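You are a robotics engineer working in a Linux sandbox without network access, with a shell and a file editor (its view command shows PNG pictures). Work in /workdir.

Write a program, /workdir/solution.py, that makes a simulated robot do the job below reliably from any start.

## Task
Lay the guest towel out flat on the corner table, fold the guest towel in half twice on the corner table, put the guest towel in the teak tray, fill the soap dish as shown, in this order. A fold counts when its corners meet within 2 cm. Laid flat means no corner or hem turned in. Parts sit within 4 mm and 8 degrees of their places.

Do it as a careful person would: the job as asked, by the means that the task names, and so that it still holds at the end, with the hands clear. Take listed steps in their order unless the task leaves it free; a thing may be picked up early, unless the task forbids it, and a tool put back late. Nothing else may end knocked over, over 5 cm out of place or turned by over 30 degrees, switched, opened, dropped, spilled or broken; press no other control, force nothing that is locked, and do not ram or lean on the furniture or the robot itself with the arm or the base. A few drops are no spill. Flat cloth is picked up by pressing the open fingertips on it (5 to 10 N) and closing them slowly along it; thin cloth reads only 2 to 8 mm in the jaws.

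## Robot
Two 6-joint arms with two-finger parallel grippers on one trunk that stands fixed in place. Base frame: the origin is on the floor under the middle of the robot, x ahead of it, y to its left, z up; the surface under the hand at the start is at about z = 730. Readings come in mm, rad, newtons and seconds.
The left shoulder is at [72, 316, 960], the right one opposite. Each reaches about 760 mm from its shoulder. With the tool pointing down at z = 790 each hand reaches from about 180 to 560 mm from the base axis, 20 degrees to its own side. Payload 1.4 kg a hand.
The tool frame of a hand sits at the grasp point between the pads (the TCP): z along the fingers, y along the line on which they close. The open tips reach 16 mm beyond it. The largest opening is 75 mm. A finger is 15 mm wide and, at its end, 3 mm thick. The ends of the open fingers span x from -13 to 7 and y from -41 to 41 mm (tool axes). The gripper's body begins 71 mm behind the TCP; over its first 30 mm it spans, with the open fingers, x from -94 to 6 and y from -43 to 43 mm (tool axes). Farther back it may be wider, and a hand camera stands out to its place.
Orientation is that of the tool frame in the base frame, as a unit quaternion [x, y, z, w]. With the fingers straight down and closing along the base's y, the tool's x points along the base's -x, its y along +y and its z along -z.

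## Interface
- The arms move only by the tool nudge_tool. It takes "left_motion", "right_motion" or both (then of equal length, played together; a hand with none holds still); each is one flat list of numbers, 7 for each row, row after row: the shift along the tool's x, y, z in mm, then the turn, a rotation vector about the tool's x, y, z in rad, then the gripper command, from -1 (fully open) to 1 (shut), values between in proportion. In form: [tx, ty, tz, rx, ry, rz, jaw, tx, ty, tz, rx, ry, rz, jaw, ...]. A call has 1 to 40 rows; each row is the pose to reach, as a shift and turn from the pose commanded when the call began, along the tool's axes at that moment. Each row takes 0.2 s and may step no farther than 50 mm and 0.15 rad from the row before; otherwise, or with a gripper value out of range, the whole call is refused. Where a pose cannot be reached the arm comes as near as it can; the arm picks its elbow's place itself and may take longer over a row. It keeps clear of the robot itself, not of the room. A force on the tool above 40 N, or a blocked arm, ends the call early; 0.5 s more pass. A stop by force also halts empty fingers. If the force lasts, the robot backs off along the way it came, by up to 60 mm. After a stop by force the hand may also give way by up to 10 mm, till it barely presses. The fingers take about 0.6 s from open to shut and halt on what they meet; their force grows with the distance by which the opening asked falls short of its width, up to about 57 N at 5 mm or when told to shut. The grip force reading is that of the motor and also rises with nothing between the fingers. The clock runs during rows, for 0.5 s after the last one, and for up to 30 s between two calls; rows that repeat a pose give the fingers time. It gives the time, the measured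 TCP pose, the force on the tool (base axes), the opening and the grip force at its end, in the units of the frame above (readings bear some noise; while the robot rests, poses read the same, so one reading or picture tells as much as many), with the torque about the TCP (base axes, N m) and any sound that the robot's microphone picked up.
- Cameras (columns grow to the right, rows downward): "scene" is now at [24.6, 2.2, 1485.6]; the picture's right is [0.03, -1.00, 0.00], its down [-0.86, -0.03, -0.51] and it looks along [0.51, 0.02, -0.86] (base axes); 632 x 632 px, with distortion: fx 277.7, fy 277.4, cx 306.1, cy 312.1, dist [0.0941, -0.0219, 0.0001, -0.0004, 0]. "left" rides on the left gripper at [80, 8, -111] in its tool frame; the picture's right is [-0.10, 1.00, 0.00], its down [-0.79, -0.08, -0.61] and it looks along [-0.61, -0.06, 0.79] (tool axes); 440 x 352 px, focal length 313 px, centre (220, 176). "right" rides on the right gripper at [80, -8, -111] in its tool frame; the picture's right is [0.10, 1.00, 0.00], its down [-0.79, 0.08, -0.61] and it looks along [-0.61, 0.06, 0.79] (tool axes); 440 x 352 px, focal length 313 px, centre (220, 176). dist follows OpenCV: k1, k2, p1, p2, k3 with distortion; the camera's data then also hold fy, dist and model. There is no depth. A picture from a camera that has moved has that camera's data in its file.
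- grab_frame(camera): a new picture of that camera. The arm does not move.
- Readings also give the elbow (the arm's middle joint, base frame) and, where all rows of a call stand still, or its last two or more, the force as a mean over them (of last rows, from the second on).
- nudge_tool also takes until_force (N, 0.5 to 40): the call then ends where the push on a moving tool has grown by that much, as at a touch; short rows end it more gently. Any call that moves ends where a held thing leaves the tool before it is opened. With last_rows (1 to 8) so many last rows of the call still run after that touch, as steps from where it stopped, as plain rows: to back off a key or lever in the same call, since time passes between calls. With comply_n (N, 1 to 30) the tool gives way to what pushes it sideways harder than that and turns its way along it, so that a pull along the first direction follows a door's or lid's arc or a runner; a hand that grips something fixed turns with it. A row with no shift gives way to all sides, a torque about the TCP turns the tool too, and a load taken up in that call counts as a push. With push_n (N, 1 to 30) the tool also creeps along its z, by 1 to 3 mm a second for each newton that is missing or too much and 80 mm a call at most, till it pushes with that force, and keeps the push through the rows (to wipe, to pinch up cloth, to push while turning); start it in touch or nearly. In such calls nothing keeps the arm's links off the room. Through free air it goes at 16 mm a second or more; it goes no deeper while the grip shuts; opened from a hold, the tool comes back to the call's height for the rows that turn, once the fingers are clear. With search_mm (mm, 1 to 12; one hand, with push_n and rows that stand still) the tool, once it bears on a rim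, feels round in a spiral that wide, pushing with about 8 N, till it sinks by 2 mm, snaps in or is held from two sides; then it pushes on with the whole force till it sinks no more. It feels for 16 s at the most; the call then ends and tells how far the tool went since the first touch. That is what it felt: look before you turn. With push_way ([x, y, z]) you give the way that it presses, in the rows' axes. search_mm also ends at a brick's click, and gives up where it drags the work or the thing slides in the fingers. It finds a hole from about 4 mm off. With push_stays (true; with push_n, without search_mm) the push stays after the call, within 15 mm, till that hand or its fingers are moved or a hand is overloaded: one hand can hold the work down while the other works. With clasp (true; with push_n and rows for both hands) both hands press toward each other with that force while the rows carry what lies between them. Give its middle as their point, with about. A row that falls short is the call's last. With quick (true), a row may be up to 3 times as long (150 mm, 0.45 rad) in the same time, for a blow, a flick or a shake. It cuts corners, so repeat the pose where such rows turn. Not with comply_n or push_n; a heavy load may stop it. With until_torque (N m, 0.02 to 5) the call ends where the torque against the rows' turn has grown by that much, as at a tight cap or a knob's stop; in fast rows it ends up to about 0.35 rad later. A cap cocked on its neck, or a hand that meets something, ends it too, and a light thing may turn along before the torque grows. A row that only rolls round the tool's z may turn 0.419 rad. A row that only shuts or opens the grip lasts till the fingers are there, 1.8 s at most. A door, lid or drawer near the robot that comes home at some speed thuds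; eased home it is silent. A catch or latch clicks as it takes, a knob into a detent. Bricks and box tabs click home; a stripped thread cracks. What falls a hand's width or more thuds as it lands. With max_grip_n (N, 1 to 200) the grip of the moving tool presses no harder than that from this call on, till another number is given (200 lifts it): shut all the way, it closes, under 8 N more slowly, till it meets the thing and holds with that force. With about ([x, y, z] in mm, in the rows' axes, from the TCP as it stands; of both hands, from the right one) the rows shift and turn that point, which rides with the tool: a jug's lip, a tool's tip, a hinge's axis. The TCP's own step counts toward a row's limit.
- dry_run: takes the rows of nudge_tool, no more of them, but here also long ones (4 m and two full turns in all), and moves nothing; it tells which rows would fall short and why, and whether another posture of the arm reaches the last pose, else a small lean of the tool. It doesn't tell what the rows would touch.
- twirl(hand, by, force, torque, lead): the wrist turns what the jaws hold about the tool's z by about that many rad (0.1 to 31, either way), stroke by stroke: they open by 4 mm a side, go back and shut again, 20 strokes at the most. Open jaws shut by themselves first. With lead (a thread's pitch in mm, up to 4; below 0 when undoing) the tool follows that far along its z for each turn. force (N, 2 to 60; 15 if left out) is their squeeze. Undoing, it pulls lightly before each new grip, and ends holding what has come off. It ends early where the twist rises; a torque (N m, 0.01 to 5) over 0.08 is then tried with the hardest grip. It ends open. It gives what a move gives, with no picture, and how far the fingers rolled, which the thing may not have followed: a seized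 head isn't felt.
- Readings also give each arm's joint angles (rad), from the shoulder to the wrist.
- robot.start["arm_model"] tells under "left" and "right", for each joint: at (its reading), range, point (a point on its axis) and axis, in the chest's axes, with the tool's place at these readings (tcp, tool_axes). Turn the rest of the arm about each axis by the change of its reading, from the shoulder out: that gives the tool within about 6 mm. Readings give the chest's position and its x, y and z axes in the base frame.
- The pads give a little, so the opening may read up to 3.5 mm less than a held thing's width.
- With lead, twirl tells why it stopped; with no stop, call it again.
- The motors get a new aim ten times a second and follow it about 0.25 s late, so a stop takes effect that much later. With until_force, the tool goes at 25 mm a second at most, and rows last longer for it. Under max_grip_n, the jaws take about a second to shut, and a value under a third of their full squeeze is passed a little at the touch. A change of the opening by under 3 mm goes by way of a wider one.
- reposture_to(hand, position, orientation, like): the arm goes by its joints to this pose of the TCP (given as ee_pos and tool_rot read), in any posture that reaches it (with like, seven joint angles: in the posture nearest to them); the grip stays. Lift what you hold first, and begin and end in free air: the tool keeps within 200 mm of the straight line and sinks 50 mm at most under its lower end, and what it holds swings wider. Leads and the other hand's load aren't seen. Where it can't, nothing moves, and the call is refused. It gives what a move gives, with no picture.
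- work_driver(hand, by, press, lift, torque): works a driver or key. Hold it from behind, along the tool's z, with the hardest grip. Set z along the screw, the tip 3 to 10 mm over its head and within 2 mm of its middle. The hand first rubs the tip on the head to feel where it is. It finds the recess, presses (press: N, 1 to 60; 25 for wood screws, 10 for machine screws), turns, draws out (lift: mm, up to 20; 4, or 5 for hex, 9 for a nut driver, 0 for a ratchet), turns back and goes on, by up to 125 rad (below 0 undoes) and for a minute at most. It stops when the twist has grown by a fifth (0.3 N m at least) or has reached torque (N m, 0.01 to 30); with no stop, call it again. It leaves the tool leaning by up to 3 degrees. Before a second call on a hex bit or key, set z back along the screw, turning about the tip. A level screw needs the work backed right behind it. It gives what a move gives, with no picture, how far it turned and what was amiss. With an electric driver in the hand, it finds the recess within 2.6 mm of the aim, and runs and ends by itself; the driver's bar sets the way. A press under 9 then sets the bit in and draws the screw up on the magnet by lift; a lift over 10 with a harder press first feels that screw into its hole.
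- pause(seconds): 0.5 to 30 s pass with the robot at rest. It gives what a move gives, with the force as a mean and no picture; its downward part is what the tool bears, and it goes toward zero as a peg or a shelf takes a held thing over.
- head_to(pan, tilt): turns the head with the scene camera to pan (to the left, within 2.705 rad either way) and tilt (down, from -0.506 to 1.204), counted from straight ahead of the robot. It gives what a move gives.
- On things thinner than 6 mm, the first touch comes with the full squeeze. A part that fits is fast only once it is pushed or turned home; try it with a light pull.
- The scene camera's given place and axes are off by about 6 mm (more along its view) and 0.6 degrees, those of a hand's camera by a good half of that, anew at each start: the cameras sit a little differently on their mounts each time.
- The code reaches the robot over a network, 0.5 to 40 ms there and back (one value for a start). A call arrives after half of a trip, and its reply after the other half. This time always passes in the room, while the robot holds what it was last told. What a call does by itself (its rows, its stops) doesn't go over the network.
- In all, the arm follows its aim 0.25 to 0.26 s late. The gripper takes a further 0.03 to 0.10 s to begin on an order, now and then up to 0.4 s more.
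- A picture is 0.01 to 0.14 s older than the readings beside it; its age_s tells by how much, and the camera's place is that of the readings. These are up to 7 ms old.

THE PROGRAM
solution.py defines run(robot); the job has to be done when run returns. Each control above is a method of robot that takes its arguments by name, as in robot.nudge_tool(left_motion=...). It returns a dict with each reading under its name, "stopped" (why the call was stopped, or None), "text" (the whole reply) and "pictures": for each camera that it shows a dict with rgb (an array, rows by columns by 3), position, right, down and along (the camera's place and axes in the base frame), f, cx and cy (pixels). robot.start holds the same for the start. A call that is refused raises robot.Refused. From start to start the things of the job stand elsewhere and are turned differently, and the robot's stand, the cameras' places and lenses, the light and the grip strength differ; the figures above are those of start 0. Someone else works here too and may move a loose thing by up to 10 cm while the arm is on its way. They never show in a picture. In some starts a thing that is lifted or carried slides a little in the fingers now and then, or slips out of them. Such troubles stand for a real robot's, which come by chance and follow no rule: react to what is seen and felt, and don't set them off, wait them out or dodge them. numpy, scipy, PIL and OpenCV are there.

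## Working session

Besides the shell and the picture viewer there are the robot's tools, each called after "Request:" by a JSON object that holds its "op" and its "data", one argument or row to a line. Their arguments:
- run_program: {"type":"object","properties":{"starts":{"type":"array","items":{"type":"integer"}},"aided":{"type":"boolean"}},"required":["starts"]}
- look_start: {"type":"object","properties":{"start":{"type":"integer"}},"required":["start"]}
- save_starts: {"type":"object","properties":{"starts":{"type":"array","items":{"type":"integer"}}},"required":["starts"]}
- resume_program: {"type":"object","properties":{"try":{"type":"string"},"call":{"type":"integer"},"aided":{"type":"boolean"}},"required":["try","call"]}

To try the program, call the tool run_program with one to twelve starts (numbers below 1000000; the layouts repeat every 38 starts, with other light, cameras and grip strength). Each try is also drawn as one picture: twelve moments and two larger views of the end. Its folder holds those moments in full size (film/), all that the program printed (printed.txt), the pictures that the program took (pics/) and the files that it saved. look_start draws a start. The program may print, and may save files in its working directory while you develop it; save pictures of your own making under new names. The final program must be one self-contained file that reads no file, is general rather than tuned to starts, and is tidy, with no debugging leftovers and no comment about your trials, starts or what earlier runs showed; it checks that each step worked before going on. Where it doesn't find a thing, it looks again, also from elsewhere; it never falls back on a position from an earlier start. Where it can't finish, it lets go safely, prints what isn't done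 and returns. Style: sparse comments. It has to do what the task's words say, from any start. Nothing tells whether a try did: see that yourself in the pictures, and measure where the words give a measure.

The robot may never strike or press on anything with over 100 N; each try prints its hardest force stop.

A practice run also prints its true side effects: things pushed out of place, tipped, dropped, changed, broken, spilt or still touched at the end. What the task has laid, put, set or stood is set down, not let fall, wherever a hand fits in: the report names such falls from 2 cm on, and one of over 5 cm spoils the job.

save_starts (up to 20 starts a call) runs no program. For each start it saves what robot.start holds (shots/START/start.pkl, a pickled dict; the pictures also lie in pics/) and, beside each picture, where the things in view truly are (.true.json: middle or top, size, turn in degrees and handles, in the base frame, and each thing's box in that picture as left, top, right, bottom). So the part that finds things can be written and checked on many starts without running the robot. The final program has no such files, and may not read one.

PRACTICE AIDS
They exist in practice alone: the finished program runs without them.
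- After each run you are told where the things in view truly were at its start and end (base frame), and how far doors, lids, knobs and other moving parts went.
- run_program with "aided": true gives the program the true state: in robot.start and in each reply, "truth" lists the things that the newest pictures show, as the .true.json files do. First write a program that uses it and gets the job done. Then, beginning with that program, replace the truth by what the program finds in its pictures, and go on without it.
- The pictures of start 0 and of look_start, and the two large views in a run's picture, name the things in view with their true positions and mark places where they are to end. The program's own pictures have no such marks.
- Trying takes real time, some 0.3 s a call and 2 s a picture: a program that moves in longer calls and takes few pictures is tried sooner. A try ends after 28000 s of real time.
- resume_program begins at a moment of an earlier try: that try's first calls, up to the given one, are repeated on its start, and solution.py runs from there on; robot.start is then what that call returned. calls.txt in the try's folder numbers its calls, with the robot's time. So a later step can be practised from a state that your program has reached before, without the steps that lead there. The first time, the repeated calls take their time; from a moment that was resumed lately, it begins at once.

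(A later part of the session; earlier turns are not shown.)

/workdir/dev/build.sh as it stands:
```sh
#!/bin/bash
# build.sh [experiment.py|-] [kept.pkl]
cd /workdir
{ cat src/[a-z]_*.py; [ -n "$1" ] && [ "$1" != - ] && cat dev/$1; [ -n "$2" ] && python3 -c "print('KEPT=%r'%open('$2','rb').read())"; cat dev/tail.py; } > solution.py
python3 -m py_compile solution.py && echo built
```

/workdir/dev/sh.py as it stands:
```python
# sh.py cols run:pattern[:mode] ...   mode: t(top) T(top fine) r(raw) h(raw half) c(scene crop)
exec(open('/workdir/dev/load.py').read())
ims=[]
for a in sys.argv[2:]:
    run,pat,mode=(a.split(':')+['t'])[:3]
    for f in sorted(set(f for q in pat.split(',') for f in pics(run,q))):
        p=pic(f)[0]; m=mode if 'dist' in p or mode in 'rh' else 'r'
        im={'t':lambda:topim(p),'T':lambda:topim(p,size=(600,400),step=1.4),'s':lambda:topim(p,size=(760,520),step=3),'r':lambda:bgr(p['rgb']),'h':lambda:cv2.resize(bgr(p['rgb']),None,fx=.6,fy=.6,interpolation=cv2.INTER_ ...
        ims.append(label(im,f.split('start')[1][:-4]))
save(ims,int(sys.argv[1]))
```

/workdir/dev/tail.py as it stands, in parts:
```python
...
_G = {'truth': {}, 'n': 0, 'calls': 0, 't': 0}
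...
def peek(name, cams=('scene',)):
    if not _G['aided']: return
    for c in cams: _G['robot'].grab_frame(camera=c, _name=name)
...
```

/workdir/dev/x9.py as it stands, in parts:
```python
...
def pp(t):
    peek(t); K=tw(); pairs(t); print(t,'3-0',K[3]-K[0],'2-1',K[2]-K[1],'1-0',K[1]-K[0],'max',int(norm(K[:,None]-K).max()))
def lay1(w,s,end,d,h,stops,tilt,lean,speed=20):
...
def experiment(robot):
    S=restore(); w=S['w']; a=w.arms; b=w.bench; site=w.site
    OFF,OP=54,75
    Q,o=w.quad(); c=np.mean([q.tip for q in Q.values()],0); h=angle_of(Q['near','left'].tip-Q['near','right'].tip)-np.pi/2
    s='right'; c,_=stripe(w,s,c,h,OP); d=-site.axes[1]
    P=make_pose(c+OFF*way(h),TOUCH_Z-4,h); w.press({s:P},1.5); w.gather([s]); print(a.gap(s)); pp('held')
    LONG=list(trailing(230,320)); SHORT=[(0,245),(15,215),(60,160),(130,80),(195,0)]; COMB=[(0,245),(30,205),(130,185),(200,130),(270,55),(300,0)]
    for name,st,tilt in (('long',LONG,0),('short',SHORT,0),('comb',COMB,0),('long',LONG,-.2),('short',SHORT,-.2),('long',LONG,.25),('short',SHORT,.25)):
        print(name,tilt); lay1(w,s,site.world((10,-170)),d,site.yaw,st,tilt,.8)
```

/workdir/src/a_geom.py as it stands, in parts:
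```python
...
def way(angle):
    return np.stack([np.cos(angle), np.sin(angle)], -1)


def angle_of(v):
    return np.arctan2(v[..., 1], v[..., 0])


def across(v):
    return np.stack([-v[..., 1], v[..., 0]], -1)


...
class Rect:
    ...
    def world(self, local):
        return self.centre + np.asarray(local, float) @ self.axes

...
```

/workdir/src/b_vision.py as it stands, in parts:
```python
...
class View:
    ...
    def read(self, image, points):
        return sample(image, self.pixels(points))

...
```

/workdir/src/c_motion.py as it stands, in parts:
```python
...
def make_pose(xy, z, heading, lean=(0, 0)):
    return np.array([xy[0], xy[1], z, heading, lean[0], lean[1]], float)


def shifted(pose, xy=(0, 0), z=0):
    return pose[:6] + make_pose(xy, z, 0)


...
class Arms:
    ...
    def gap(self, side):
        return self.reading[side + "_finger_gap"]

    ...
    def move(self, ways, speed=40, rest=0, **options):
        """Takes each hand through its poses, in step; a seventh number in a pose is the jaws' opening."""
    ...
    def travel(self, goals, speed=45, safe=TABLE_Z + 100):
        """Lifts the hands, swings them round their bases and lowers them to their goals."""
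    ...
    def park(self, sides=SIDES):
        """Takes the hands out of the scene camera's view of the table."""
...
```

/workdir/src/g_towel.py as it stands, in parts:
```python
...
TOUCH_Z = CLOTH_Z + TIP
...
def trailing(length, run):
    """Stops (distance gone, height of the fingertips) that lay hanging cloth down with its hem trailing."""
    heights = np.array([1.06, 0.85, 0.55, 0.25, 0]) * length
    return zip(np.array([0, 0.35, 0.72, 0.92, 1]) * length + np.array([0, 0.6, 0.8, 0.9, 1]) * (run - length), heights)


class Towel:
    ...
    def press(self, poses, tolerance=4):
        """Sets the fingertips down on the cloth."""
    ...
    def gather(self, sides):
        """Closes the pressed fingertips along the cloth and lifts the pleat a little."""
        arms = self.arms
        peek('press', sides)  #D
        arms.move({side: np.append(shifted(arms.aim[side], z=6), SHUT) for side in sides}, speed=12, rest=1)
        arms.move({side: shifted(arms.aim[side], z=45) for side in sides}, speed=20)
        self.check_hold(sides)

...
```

View /workdir/v/s.png

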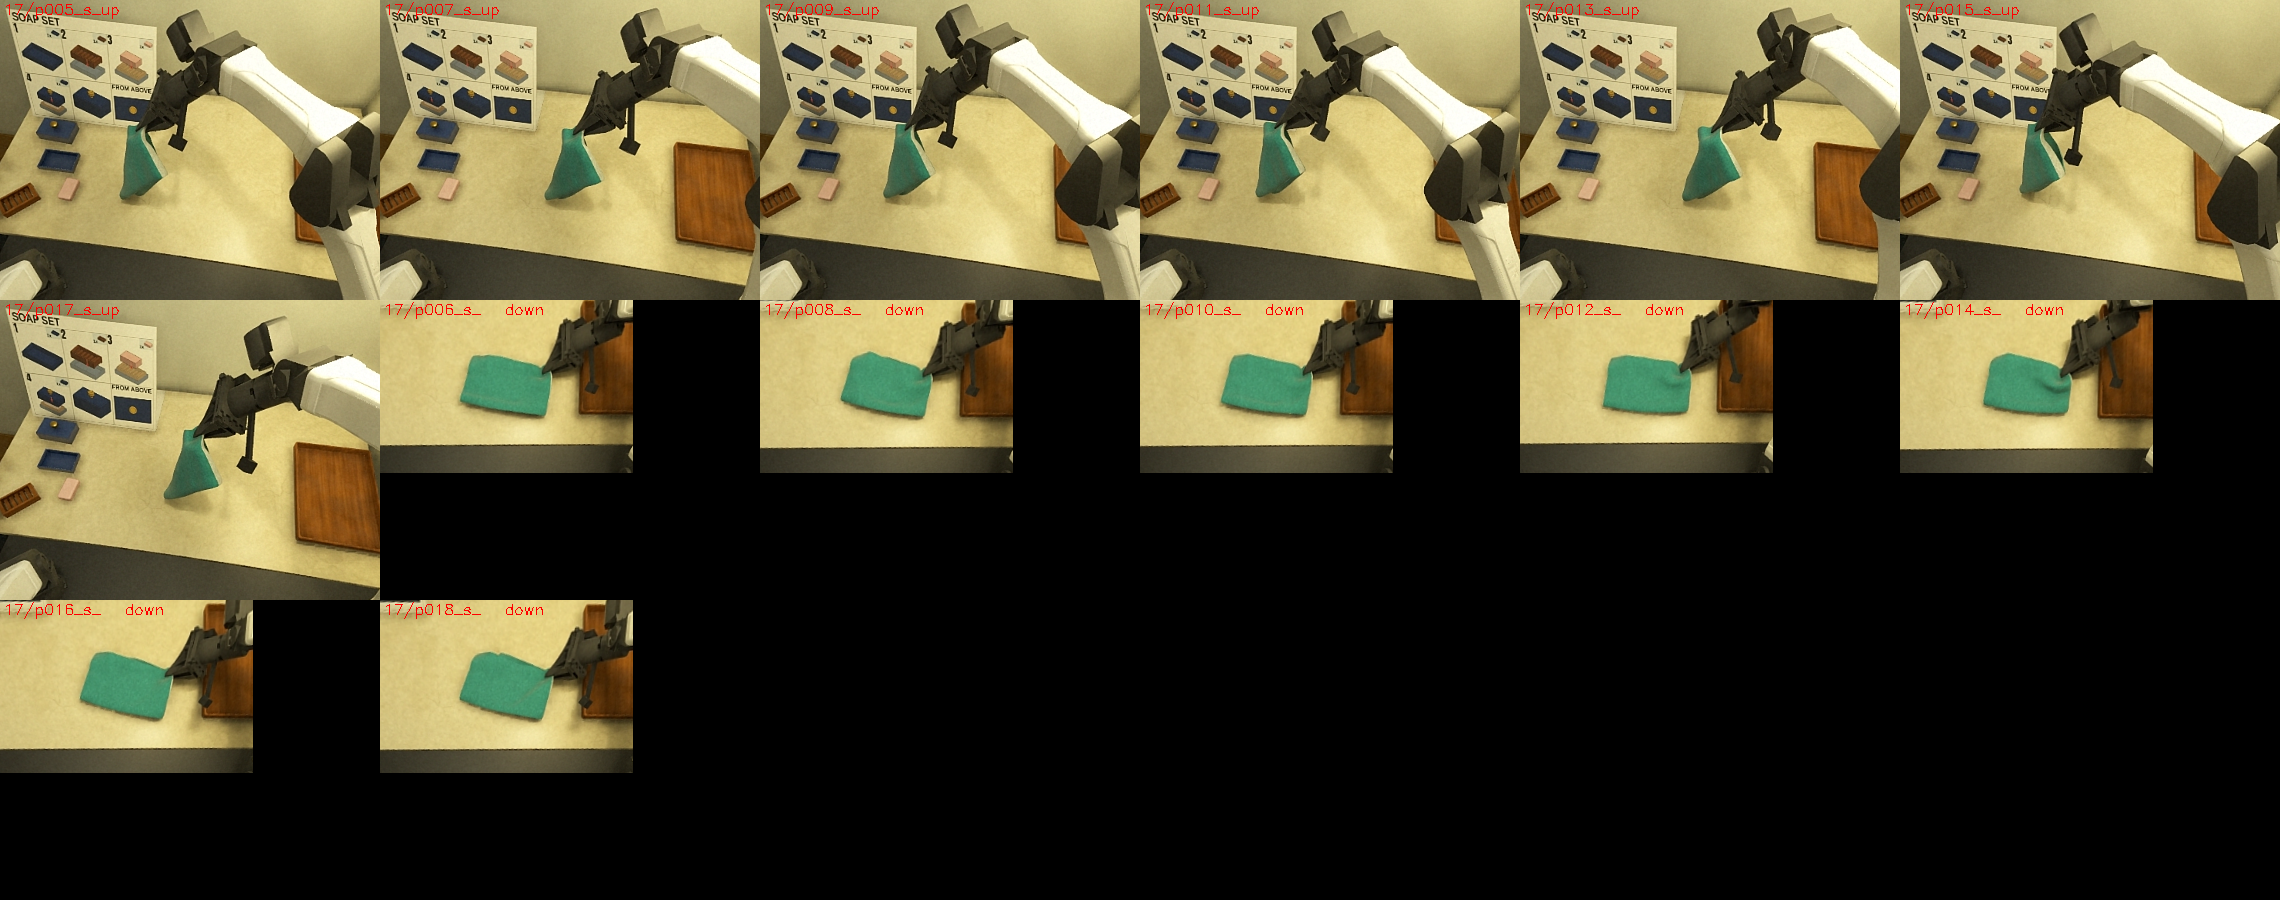

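```bash
cd /workdir && python3 - <<'E'
s=open('dev/x9.py').read()
s=s.replace("OFF,OP=54,75","OFF,OP=32,75").replace("d=-site.axes[1]","d=site.axes[1]")
s=s[:s.index("    for name,st,tilt in")]+'''    LONG=list(trailing(220,290)); SHORT=[(0,235),(15,205),(60,150),(125,75),(190,0)]; MID=[(0,235),(30,205),(95,150),(165,75),(215,0)]
    for name,st,lean in (('long',LONG,-.35),('short',SHORT,-.35),('mid',MID,-.35),('long',LONG,0),('short',SHORT,0),('mid',MID,0)):
        print(name,lean); lay1(w,s,site.world((-20,-220+st[-1][0])),d,site.yaw,st,0,lean)
    a.move({s:[np.append(shifted(a.aim[s],15*d,5),60),shifted(a.aim[s],35*d,75)]},speed=14); a.park(); pp('q')
    T=np.array(_G['truth']['guest towel']['corners']); T=T[np.argsort(T[:,0])][:2,:2]; T=T[np.argsort(T[:,1])]; h=angle_of(T[1]-T[0]); e=-across(way(h))
    P=make_pose(T.mean(0)+52*e,TOUCH_Z,h); a.travel({s:np.append(shifted(P,z=45),75)})
    w.press({s:P},1.5); w.gather([s]); print(a.gap(s)); pp('held')
    a.move({s:shifted(P,z=100)},speed=20,rest=2); pp('lift'); peek('lift',[s])
    a.move({s:[shifted(P,60*e,100),shifted(P,20*e,50),shifted(P,z=14)]},speed=15,rest=1); pp('set')
    a.move({s:[np.append(shifted(P,z=-2),0),np.append(shifted(P,-38*e,-2),75),shifted(P,-45*e,70)]},speed=12); a.park(); pp('t')
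'''
open('dev/x9.py','w').write(s)
E
dev/build.sh x9.py runs/020_start17/keep_half.pkl
```

```text
built
```

Request:
{"op": "resume_program", "data": {
  "try": "020_start17",
  "call": 100,
  "aided": true
}}

```text
start 17: the program ran to its end; ended at 274 s after 53 calls; force stops 0; side effects: none; picture: runs/030_start17/film.png
truly, at the start (base frame, mm): guest towel middle [376.0, 196.0, 753.0], its own corners [[378.0, 302.0, 733.0], [349.0, 139.0, 733.0], [409.0, 27.0, 733.0], [420.0, 320.0, 733.0]], 23% lying open; corner table top [495.0, 80.0, 730.0], turned -90.0 degrees; vanity tray top [439.0, -254.0, 736.0], turned -74.0 degrees; soap drainer middle [289.0, 532.0, 741.0], turned 136.0 degrees; soap bar middle [341.0, 408.0, 740.0], turned -4.0 degrees; dish lid middle [541.0, 511.0, 756.0], turned -94.0 degrees; soap dish middle [432.0, 470.0, 738.0], turned -90.0 degrees; teak tray middle [439.0, -254.0, 744.0], turned -74.0 degrees
truly, at the end (base frame, mm): guest towel middle [361.0, -69.0, 751.0], its own corners [[445.0, -143.0, 735.0], [433.0, -166.0, 733.0], [452.0, -155.0, 741.0], [438.0, -155.0, 733.0]], 21% lying open; corner table top [495.0, 80.0, 730.0], turned -90.0 degrees; vanity tray top [439.0, -362.0, 736.0], turned -91.0 degrees; soap drainer middle [289.0, 532.0, 741.0], turned 136.0 degrees; soap bar middle [341.0, 408.0, 740.0], turned -4.0 degrees; dish lid middle [541.0, 511.0, 756.0], turned -94.0 degrees
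9.5
held 3-0 [-7.  2.  6.] 2-1 [7. 2. 5.] 1-0 [  -1. -407.    0.] max 409
long -0.35
up 3-0 [4. 5. 8.] 2-1 [ 26. -26.  22.] 1-0 [  5. -11.   5.] max 55
   down 3-0 [18. 37.  4.] 2-1 [14. 17.  7.] 1-0 [ 9. -4.  0.] max 42
short -0.35
up 3-0 [4. 3. 9.] 2-1 [ 24. -35.  23.] 1-0 [ 5. -9.  6.] max 60
   down 3-0 [ 7. 25.  1.] 2-1 [21.  3.  2.] 1-0 [ 1. -8.  2.] max 33
mid -0.35
up 3-0 [ 7.  4. 10.] 2-1 [ 37. -18.  29.] 1-0 [  0. -14.   0.] max 56
   down 3-0 [ 6. 32.  1.] 2-1 [24. 14.  1.] 1-0 [-3. -7.  1.] max 40
long 0
up 3-0 [4. 5. 8.] 2-1 [ 36. -12.  33.] 1-0 [  1. -13.   3.] max 57
   down 3-0 [15. 24.  2.] 2-1 [25. 24. -1.] 1-0 [-1. -5.  4.] max 34
short 0
up 3-0 [9. 4. 8.] 2-1 [ 38. -14.  33.] 1-0 [ 2. -9.  4.] max 59
   down 3-0 [ 4. 17. -1.] 2-1 [23. 17. -1.] 1-0 [ 0. -7.  3.] max 28
mid 0
up 3-0 [8. 6. 9.] 2-1 [34. -4. 35.] 1-0 [  3. -10.   4.] max 55
   down 3-0 [ 7. 20.  1.] 2-1 [25. 16. -2.] 1-0 [ 1. -7.  3.] max 29
q 3-0 [ 7. 21.  1.] 2-1 [24. 16. -2.] 1-0 [ 1. -7.  3.] max 28
12.4
held 3-0 [ 7. 20.  1.] 2-1 [21. 21. -3.] 1-0 [ 1. -7.  3.] max 29
lift 3-0 [32.  1. -3.] 2-1 [ 14.  19. -13.] 1-0 [10. -9. 17.] max 32
set 3-0 [ -6. -16.   1.] 2-1 [18. 12.  2.] 1-0 [ 10. -11.   2.] max 38
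t 3-0 [ -7. -12.  -2.] 2-1 [19. 11.  8.] 1-0 [-12. -23.  -2.] max 26
calls 153 sim 273.5 real 409
```

```bash
cd /workdir && grep slack runs/030*/log.txt; python3 dev/sh.py 4 030:005_s_up,011_s_up,lift,s_q,s_t,r_press:c
```

```text
# slack [14.7 40.  61.  68.6 58.6]
# slack [14.  27.2 51.5 80.3 58.5]
# slack [14.  28.5 53.2 79.5 58.5]
# slack [ 3.4 11.5 16.6  6.5 -4. ]
# slack [ 2.6 14.1 32.2 51.  60.9]
# slack [ 2.6 13.2 28.8 44.3 49.3]
```

View /workdir/v/s.png

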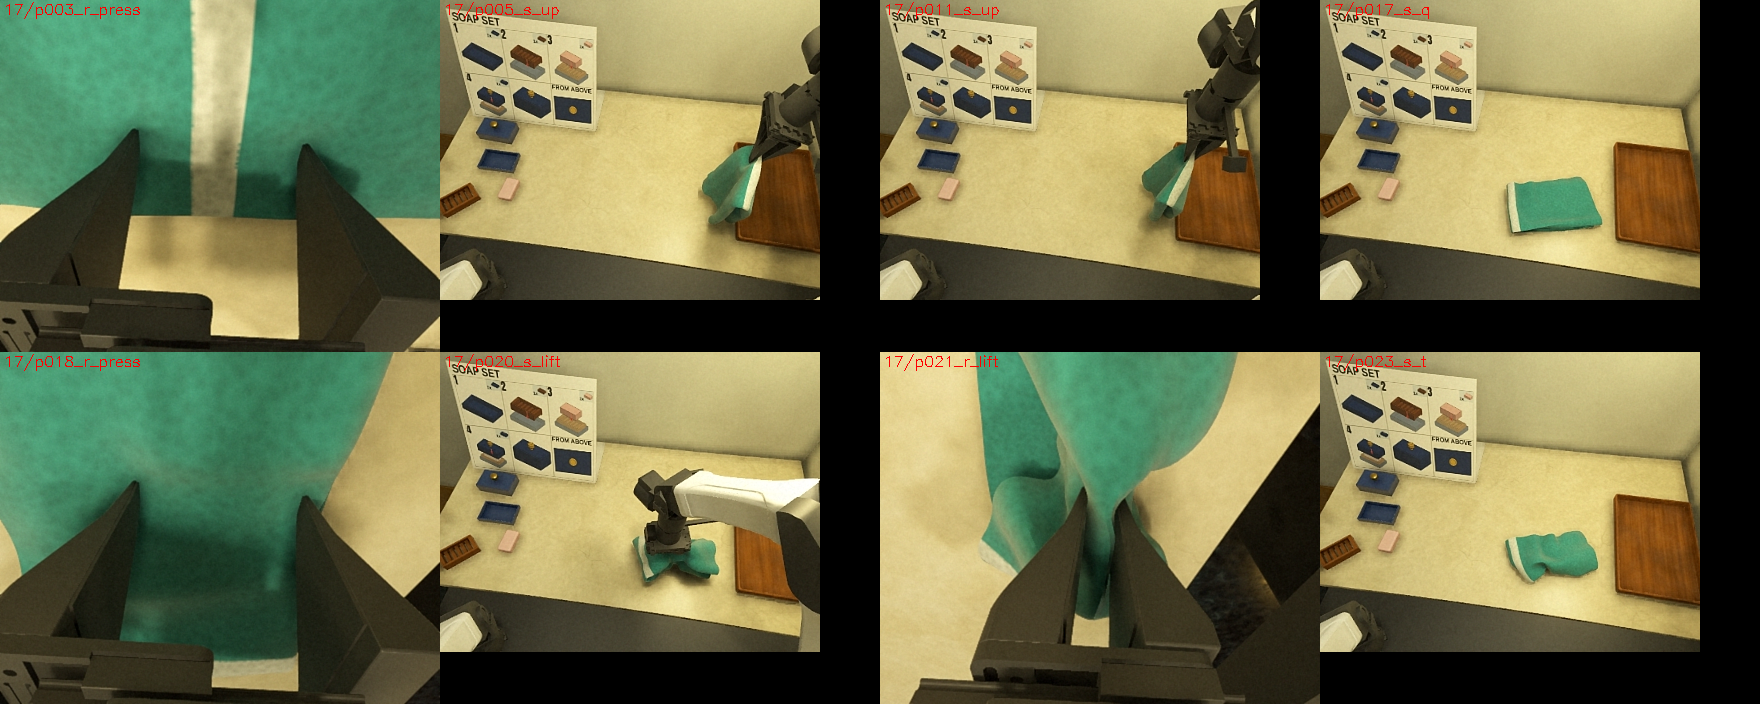

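```bash
cd /workdir; ls; ls src dev runs; wc -l src/*; cat src/a_geom.py src/b_vision.py
```

```text
__pycache__
dev
pics
runs
shots
solution.py
src
start0
v
dev:
base0.py
build.sh
col.py
dishfits.pkl
e1.py
e2.py
e3.py
e4.py
e5.py
e6.py
e7.py
feas.py
fit0.py
kin0.py
lamp.py
lay.py
load.py
mont.py
pairs.py
sh.py
show.py
t_corner.py
t_part.py
t_site.py
t_survey.py
tail.py
tops.py
x1.py
x10.py
x2.py
x3.py
x4.py
x5.py
x6.py
x7.py
x8.py
x9.py
z.py

runs:
003_start0
004_start34
005_start34
006_start34
007_start34
008_start34
009_start34
010_start34
011_start0
011_start14
011_start18
011_start22
011_start3
011_start31
011_start33
011_start6
012_start17
012_start2
012_start24
012_start25
012_start35
012_start9
013_start2
014_start2
015_start2
016_start2
017_start2
018_start2
019_start13
019_start18
019_start27
019_start3
019_start33
019_start8
020_start13
020_start17
020_start2
020_start24
020_start33
020_start9
021_start17
022_start17
023_start17
024_start17
025_start17
026_start17
027_start17
028_start17
029_start17
030_start17

src:
a_geom.py
b_vision.py
c_motion.py
d_clothvision.py
d_partvision.py
e_bench.py
g_towel.py
  149 src/a_geom.py
  194 src/b_vision.py
  204 src/c_motion.py
   71 src/d_clothvision.py
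  118 src/d_partvision.py
  127 src/e_bench.py
  205 src/g_towel.py
 1068 total
"""Lays out a guest towel, folds it twice, puts it in the tray and fills the soap dish.

Lengths are in mm, angles in rad. A pose is (x, y, z, heading, lean_x, lean_y): the hand
camera looks along the heading, and the lean is the way the fingers point off the vertical.
"""
import cv2
import numpy as np
from scipy import ndimage
from scipy.optimize import least_squares
from scipy.spatial.transform import Rotation

TABLE_Z = 730.0
TABLE_SIZE = (590.0, 1130.0)
TOWEL_LENGTH, TOWEL_WIDTH = 500.0, 300.0
SIZES = {"tray": (320.0, 220.0, 28.0), "dish": (107.0, 67.0, 17.0), "lid": (107.0, 67.0, 29.0),
         "drainer": (96.0, 56.0, 22.0), "bar": (68.0, 40.0, 21.0)}
COLOURS = {"tray": "wood", "dish": "blue", "lid": "blue", "drainer": "wood", "bar": "pink"}
KNOB_HEIGHT = 45.0
CARD_WIDTH, CARD_HEIGHT, CARD_SLOPE = 420.0, 265.0, 0.362

SIDES = ("left", "right")
BASES = {"left": np.array([60.0, 300.0]), "right": np.array([60.0, -300.0])}
PLATE_FRONT, PLATE_SIDE, PLATE_Z = 160.0, 420.0, 893.0
TIP = 16.0
OPEN, SHUT = 75.0, 0.0
UP = np.array([0.0, 0.0, 1.0])
DOWN = np.diag([-1.0, 1.0, -1.0])


class Trouble(Exception):
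    """A step did not work out."""


# ---------------------------------------------------------------- geometry

def norm(v):
    return np.linalg.norm(v, axis=-1)


def unit(v):
    return v / np.maximum(norm(v), 1e-9)[..., None]


def way(angle):
    return np.stack([np.cos(angle), np.sin(angle)], -1)


def angle_of(v):
    return np.arctan2(v[..., 1], v[..., 0])


def across(v):
    return np.stack([-v[..., 1], v[..., 0]], -1)


def wrap(angle, period=2 * np.pi):
    return (angle + period / 2) % period - period / 2


def at_height(xy, z):
    xy = np.asarray(xy, float)
    return np.concatenate([xy, np.broadcast_to(z, xy.shape[:-1])[..., None]], -1)


def rot(vector):
    return Rotation.from_rotvec(vector).as_matrix()


def rot_z(angle):
    return rot(np.multiply.outer(angle, UP))


def rot_vector(matrix):
    return Rotation.from_matrix(matrix).as_rotvec()


def product(*axes):
    return np.stack(np.meshgrid(*axes, indexing="ij"), -1).reshape(-1, len(axes))


def climb(score, start, steps, halvings=3):
    """Maximises score by moving one coordinate at a time."""
    best, top = np.array(start, float), score(np.array(start, float))
    for scale in 0.5 ** np.arange(halvings + 1):
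        for _ in range(12):
            trials = best + scale * np.vstack([np.diag(steps), -np.diag(steps)])
            values = [score(trial) for trial in trials]
            if max(values) <= top:
                break
            best, top = trials[np.argmax(values)], max(values)
    return best, top


class Rect:
    """A rectangle on the table; size[0] runs along yaw."""

    def __init__(self, centre, yaw, size):
        self.centre, self.yaw = np.array(centre[:2], float), float(yaw)
        self.size = np.array(size[:2], float)
        self.axes = np.array([way(self.yaw), across(way(self.yaw))])

    def world(self, local):
        return self.centre + np.asarray(local, float) @ self.axes

    def local(self, xy):
        return (np.asarray(xy, float) - self.centre) @ self.axes.T

    def corners(self):
        return self.world(np.array([[1, 1], [1, -1], [-1, -1], [-1, 1]]) * self.size / 2)

    def outline(self, count=8):
        corners = self.corners()
        return np.linspace(corners, np.roll(corners, -1, 0), count, endpoint=False, axis=1).reshape(-1, 2)

    def grown(self, margin):
        return Rect(self.centre, self.yaw, self.size + 2 * np.asarray(margin))

    def distance(self, xy):
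        return box_distance(self.local(xy), self.size / 2)

    def gap(self, other):
        return min(self.distance(other.outline()).min(), other.distance(self.outline()).min())


def box_distance(local, half):
    excess = np.abs(local) - half
    return norm(np.maximum(excess, 0)) + np.minimum(excess.max(-1), 0)


class Grid:
    """Cells over a Rect: columns along its first axis, rows along its second."""

    def __init__(self, rect, step):
        self.rect, self.step = rect, step
        columns, rows = (rect.size / step).astype(int)
        self.shape = rows, columns
        self.points = self.xy(np.dstack(np.meshgrid(np.arange(columns), np.arange(rows))))

    def xy(self, cells):
        return self.rect.world(np.asarray(cells) * self.step - self.rect.size / 2)

    def cells(self, xy):
        return (self.rect.local(xy) + self.rect.size / 2) / self.step

    def peak(self, image):
        _, value, _, cell = cv2.minMaxLoc(image)
        return value, self.xy(cell)


# ---------------------------------------------------------------- pictures

def sample(image, uv):
    """Interpolates the image at pixel places; zero outside it."""
    flat = np.asarray(uv, np.float32).reshape(-1, 2)
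    count = len(flat)
    flat = np.pad(flat, ((0, -count % 512), (0, 0))).reshape(-1, 512, 2)
    values = cv2.remap(image, np.clip(flat, -9, 9999), None, cv2.INTER_LINEAR)
    return values.reshape((-1,) + image.shape[2:])[:count].reshape(np.shape(uv)[:-1] + image.shape[2:])


def ramp(values, zero, one):
    return np.clip((values - zero) / (one - zero), 0, 1).astype(np.float32)


def disc(radius):
    return cv2.getStructuringElement(cv2.MORPH_ELLIPSE, (2 * int(round(radius)) + 1,) * 2)


class View:
    """A picture with its camera, and for each colour how surely a pixel has it."""

    def __init__(self, picture):
        self.rgb = cv2.GaussianBlur(np.asarray(picture["rgb"], np.float32), (0, 0), 0.6)
        self.eye = np.array(picture["position"], float)
        self.axes = np.array([picture["right"], picture["down"], picture["along"]], float).T
        self.focal = np.array([picture["f"], picture.get("fy", picture["f"])], float)
        self.centre = np.array([picture["cx"], picture["cy"]], float)
        self.lens = np.array(picture.get("dist", np.zeros(5)), float)
        self.colours = self._classify()

    def _classify(self):
        red, green, blue = np.moveaxis(np.log(self.rgb + 4), -1, 0)
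        warm, cool = red - green, blue - green
        ahead = at_height(product(np.arange(220, 660, 5), np.arange(-500, 600, 5)), TABLE_Z)
        tints = self.read(np.dstack([warm, cool, green]), ahead)
        table = np.array([0.09, -0.39, 5.1])
        tints = tints[(np.abs(tints - table) < [0.14, 0.2, 0.9]).all(1)]
        if len(tints) > 30:
            table = np.median(tints[tints[:, 2] >= np.median(tints[:, 2])], 0)
        warm, cool, light = warm - table[0], cool - table[1], green - table[2]
        lit = ramp(light, -2.7, -2.3)
        self.light = light
        self.tints = {
            "blue": 0.6 * ramp(cool - warm, 0.05, 0.35) + 0.4 * ramp(cool - warm, 0.35, 1.0),
            "wood": ramp(warm, 0.05, 0.4),
            "pink": ramp(warm + cool, 0.03, 0.25) * ramp(warm, -0.04, 0.02),
        }
        return {
            "teal": ramp(warm, -0.2, -0.42) * ramp(cool + warm, 0.1, -0.1) * lit,
            "blue": ramp(cool + warm, 0.0, 0.15) * ramp(cool - warm, 0.45, 0.62) * lit,
            "wood": ramp(warm, 0.12, 0.26) * ramp(cool, -0.08, -0.22),
            "brass": ramp(warm - cool, -0.1, 0.4),
            "pink": ramp(warm + cool, 0.1, 0.22) * ramp(warm, 0.04, 0.1) * ramp(light, -1.1, -0.8),
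            "beige": ramp(np.abs(warm), 0.16, 0.08) * ramp(np.abs(warm + cool), 0.22, 0.1) * ramp(light, -0.8, -0.3),
        }

    def pixels(self, points):
        seen = (np.asarray(points, float) - self.eye) @ self.axes
        x, y = np.moveaxis(seen[..., :2] / np.maximum(seen[..., 2:], 1), -1, 0)
        k1, k2, p1, p2, k3 = self.lens
        r2 = np.minimum(x * x + y * y, 3.5)
        gain = 1 + r2 * (k1 + r2 * (k2 + r2 * k3))
        bent = [x * gain + 2 * p1 * x * y + p2 * (r2 + 2 * x * x), y * gain + p1 * (r2 + 2 * y * y) + 2 * p2 * x * y]
        return np.stack(bent, -1) * self.focal + self.centre

    def read(self, image, points):
        return sample(image, self.pixels(points))

    def chart(self, image, grid, z):
        """The image as seen from straight above, true to scale at height z."""
        return self.read(image, at_height(grid.points, z))

    def cover(self, points):
        """Marks the pixels that the hull of these points covers."""
        seen = (points - self.eye) @ self.axes
        flat = np.float32(seen[:, :2] / np.maximum(seen[:, 2:], 1))
        hull = points[cv2.convexHull(flat, returnPoints=False)[:, 0]]
        border = self.pixels(np.linspace(hull, np.roll(hull, -1, 0), 12, axis=1).reshape(-1, 3))
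        mask = np.zeros(self.rgb.shape[:2], np.float32)
        return cv2.fillPoly(mask, [np.round(16 * np.clip(border, -2000, 2000)).astype(np.int32)], 1, shift=4)


def box_points(rect, height):
    return np.vstack([at_height(rect.corners(), TABLE_Z), at_height(rect.corners(), TABLE_Z + height)])


def plate_cover(view):
    plate = product([-60, PLATE_FRONT + 10], [-PLATE_SIDE - 10, PLATE_SIDE + 10])
    return view.cover(at_height(plate, PLATE_Z))


def find_table(view):
    """The table top, by the drop in brightness across its four edges."""
    shown = 1 - plate_cover(view)
    layers = np.dstack([view.light, view.colours["beige"], shown])

    def drop(inner, outer):
        fall = np.clip(inner[..., 0] - outer[..., 0], -0.1, 0.4)
        return fall * (0.3 + inner[..., 1]) * (inner[..., 2] * outer[..., 2] > 0.99)

    step, found = 6.0, []
    depth, length = (np.array(TABLE_SIZE) / step).astype(int)
    for yaw in np.radians(np.arange(-60, 61, 1.5)):
        grid = Grid(Rect(500 * way(yaw), yaw, (1200, 2400)), step)
        chart, total = view.chart(layers, grid, TABLE_Z), 0
        for axis, half, extent in ((1, depth // 2, (1, length)), (0, length // 2, (depth, 1))):
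            for sign in (1, -1):
                edge = drop(np.roll(chart, 2 * sign, axis), np.roll(chart, -sign, axis))
                total = total + np.roll(cv2.blur(edge, extent), -sign * half, axis)
        total += 0.5 * cv2.blur(chart[..., 1], (depth, length))
        fits = grid.rect.grown(-np.array(TABLE_SIZE) / 2).distance(grid.points) < -20
        found.append(grid.peak(total * fits) + (yaw,))
    _, centre, yaw = max(found, key=lambda item: item[0])

    def score(guess):
        rect = Rect(guess, guess[2], TABLE_SIZE)
        rings = [[rect.grown(sign * margin).outline(60) for margin in (4, 8, 14)] for sign in (-1, 1)]
        return drop(*view.read(layers, at_height(rings, TABLE_Z))).mean()

    best, value = climb(score, [*centre, yaw], [8, 8, 0.02])
    return Rect(best, best[2], TABLE_SIZE) if value > 0.05 else None


def card_points(foot, yaw, spots):
    """Places on the leaflet's face, given as (to the left, up) from the middle of its foot."""
    left, up = np.moveaxis(np.asarray(spots, float), -1, 0)
    xy = np.multiply.outer(left, across(way(yaw))) + np.multiply.outer(up * CARD_SLOPE, way(yaw))
    return at_height(np.asarray(foot)[..., None, :2] + xy, TABLE_Z + up)


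def find_card(view, table):
    """The leaflet's foot line, by the pattern of its pictures."""
    patch = product([-24, 0, 24], [-14, 0, 14])
    blue = np.vstack([patch + spot for spot in ((115, 195), (125, 82), (-5, 75), (-165, 72), (-110, 72))])
    wood = patch * 0.6 + (-22, 208)
    blank = np.vstack([product([58, -66, -205], [50, 75, 100]), product(np.linspace(-190, 190, 12), [12, 135])])
    inks = cv2.GaussianBlur(np.dstack([view.colours["blue"], view.colours["wood"]]), (0, 0), 1.5)

    def score(foot, yaw):
        ink = [view.read(inks, card_points(foot, yaw, spots)) for spots in (blue, wood, blank)]
        return ink[0][..., 0].mean(-1) + 0.3 * ink[1][..., 1].mean(-1) - ink[2].sum(-1).mean(-1)

    feet = table.world(product(np.arange(-20, 220, 8), np.arange(-360, 480, 8)))
    trials = [(score(feet, yaw), yaw) for yaw in table.yaw + np.arange(-0.3, 0.31, 0.1)]
    values, yaw = max(trials, key=lambda trial: trial[0].max())
    best, value = climb(lambda guess: score(guess, guess[2]), [*feet[values.argmax()], yaw], [4, 4, 0.04])
    return Rect(best, best[2], (0, CARD_WIDTH)) if value > 0.25 else None


def find_box(view, evidence, table, name):
    """Where the thing's outline in the picture holds the most evidence."""
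    size, grid = SIZES[name], Grid(table.grown(30), 5.0)
    chart, found, knob = view.chart(evidence, grid, TABLE_Z + size[2] / 2), [], 0
    if name == "lid":
        brass = view.chart(view.colours["brass"], grid, TABLE_Z + KNOB_HEIGHT)
        blue = view.chart(np.maximum(evidence, 0), grid, TABLE_Z + size[2])
        knob = cv2.blur(brass, (3, 3)) * ramp(cv2.blur(blue, (11, 11)), 0.4, 0.65)
    stamp = Grid(Rect((0, 0), table.yaw, [10 * np.ceil(norm(size[:2]) / 10)] * 2), grid.step)
    for yaw in np.radians(np.arange(0, 180, 10)):
        kernel = ramp(Rect((0, 0), yaw, size).distance(stamp.points), 5, 0)
        found.append(grid.peak(cv2.filter2D(chart, -1, kernel / kernel.sum()) + knob) + (yaw,))
    share, centre, yaw = max(found, key=lambda item: item[0])

    grid = Grid(Rect(centre, 0, [1.8 * size[0]] * 2), size[0] / 130)
    chart = view.chart(evidence, grid, TABLE_Z)

    def score(guess):
        rays = box_points(Rect(guess, guess[2], size), size[2]) - view.eye
        shadow = (view.eye + rays * (TABLE_Z - view.eye[2]) / rays[:, 2:])[:, :2]
        hull = cv2.convexHull(np.round(16 * grid.cells(shadow)).astype(np.int32))
        return (cv2.fillConvexPoly(np.zeros_like(chart), hull, 1, shift=4) * chart).sum()

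    best, _ = climb(score, [*centre, yaw], [4, 4, 0.08])
    return Rect(best, best[2], size), share


def find_things(view, table, card, stacked=()):
    """The tray and the soap set; the parts named in stacked lie in the dish already."""
    face = product([-CARD_WIDTH / 2, CARD_WIDTH / 2], [25, CARD_HEIGHT])
    free = view.cover(box_points(table, 30)) * (1 - view.cover(card_points(card.centre, card.yaw, face)))
    free *= 1 - plate_cover(view)
    things = {}
    for name in ("tray", "lid", "dish", "drainer", "bar"):
        if name not in stacked:
            parts = (name, *stacked) if name == "dish" else (name,)
            shade = np.max([view.colours[COLOURS[part]] for part in parts], 0)
            rect, share = find_box(view, shade * free - view.colours["beige"], table, name)
            if share > 0.2:
                things[name] = rect
                free *= 1 - view.cover(box_points(rect.grown(3), SIZES[name][2]))
    return things
```

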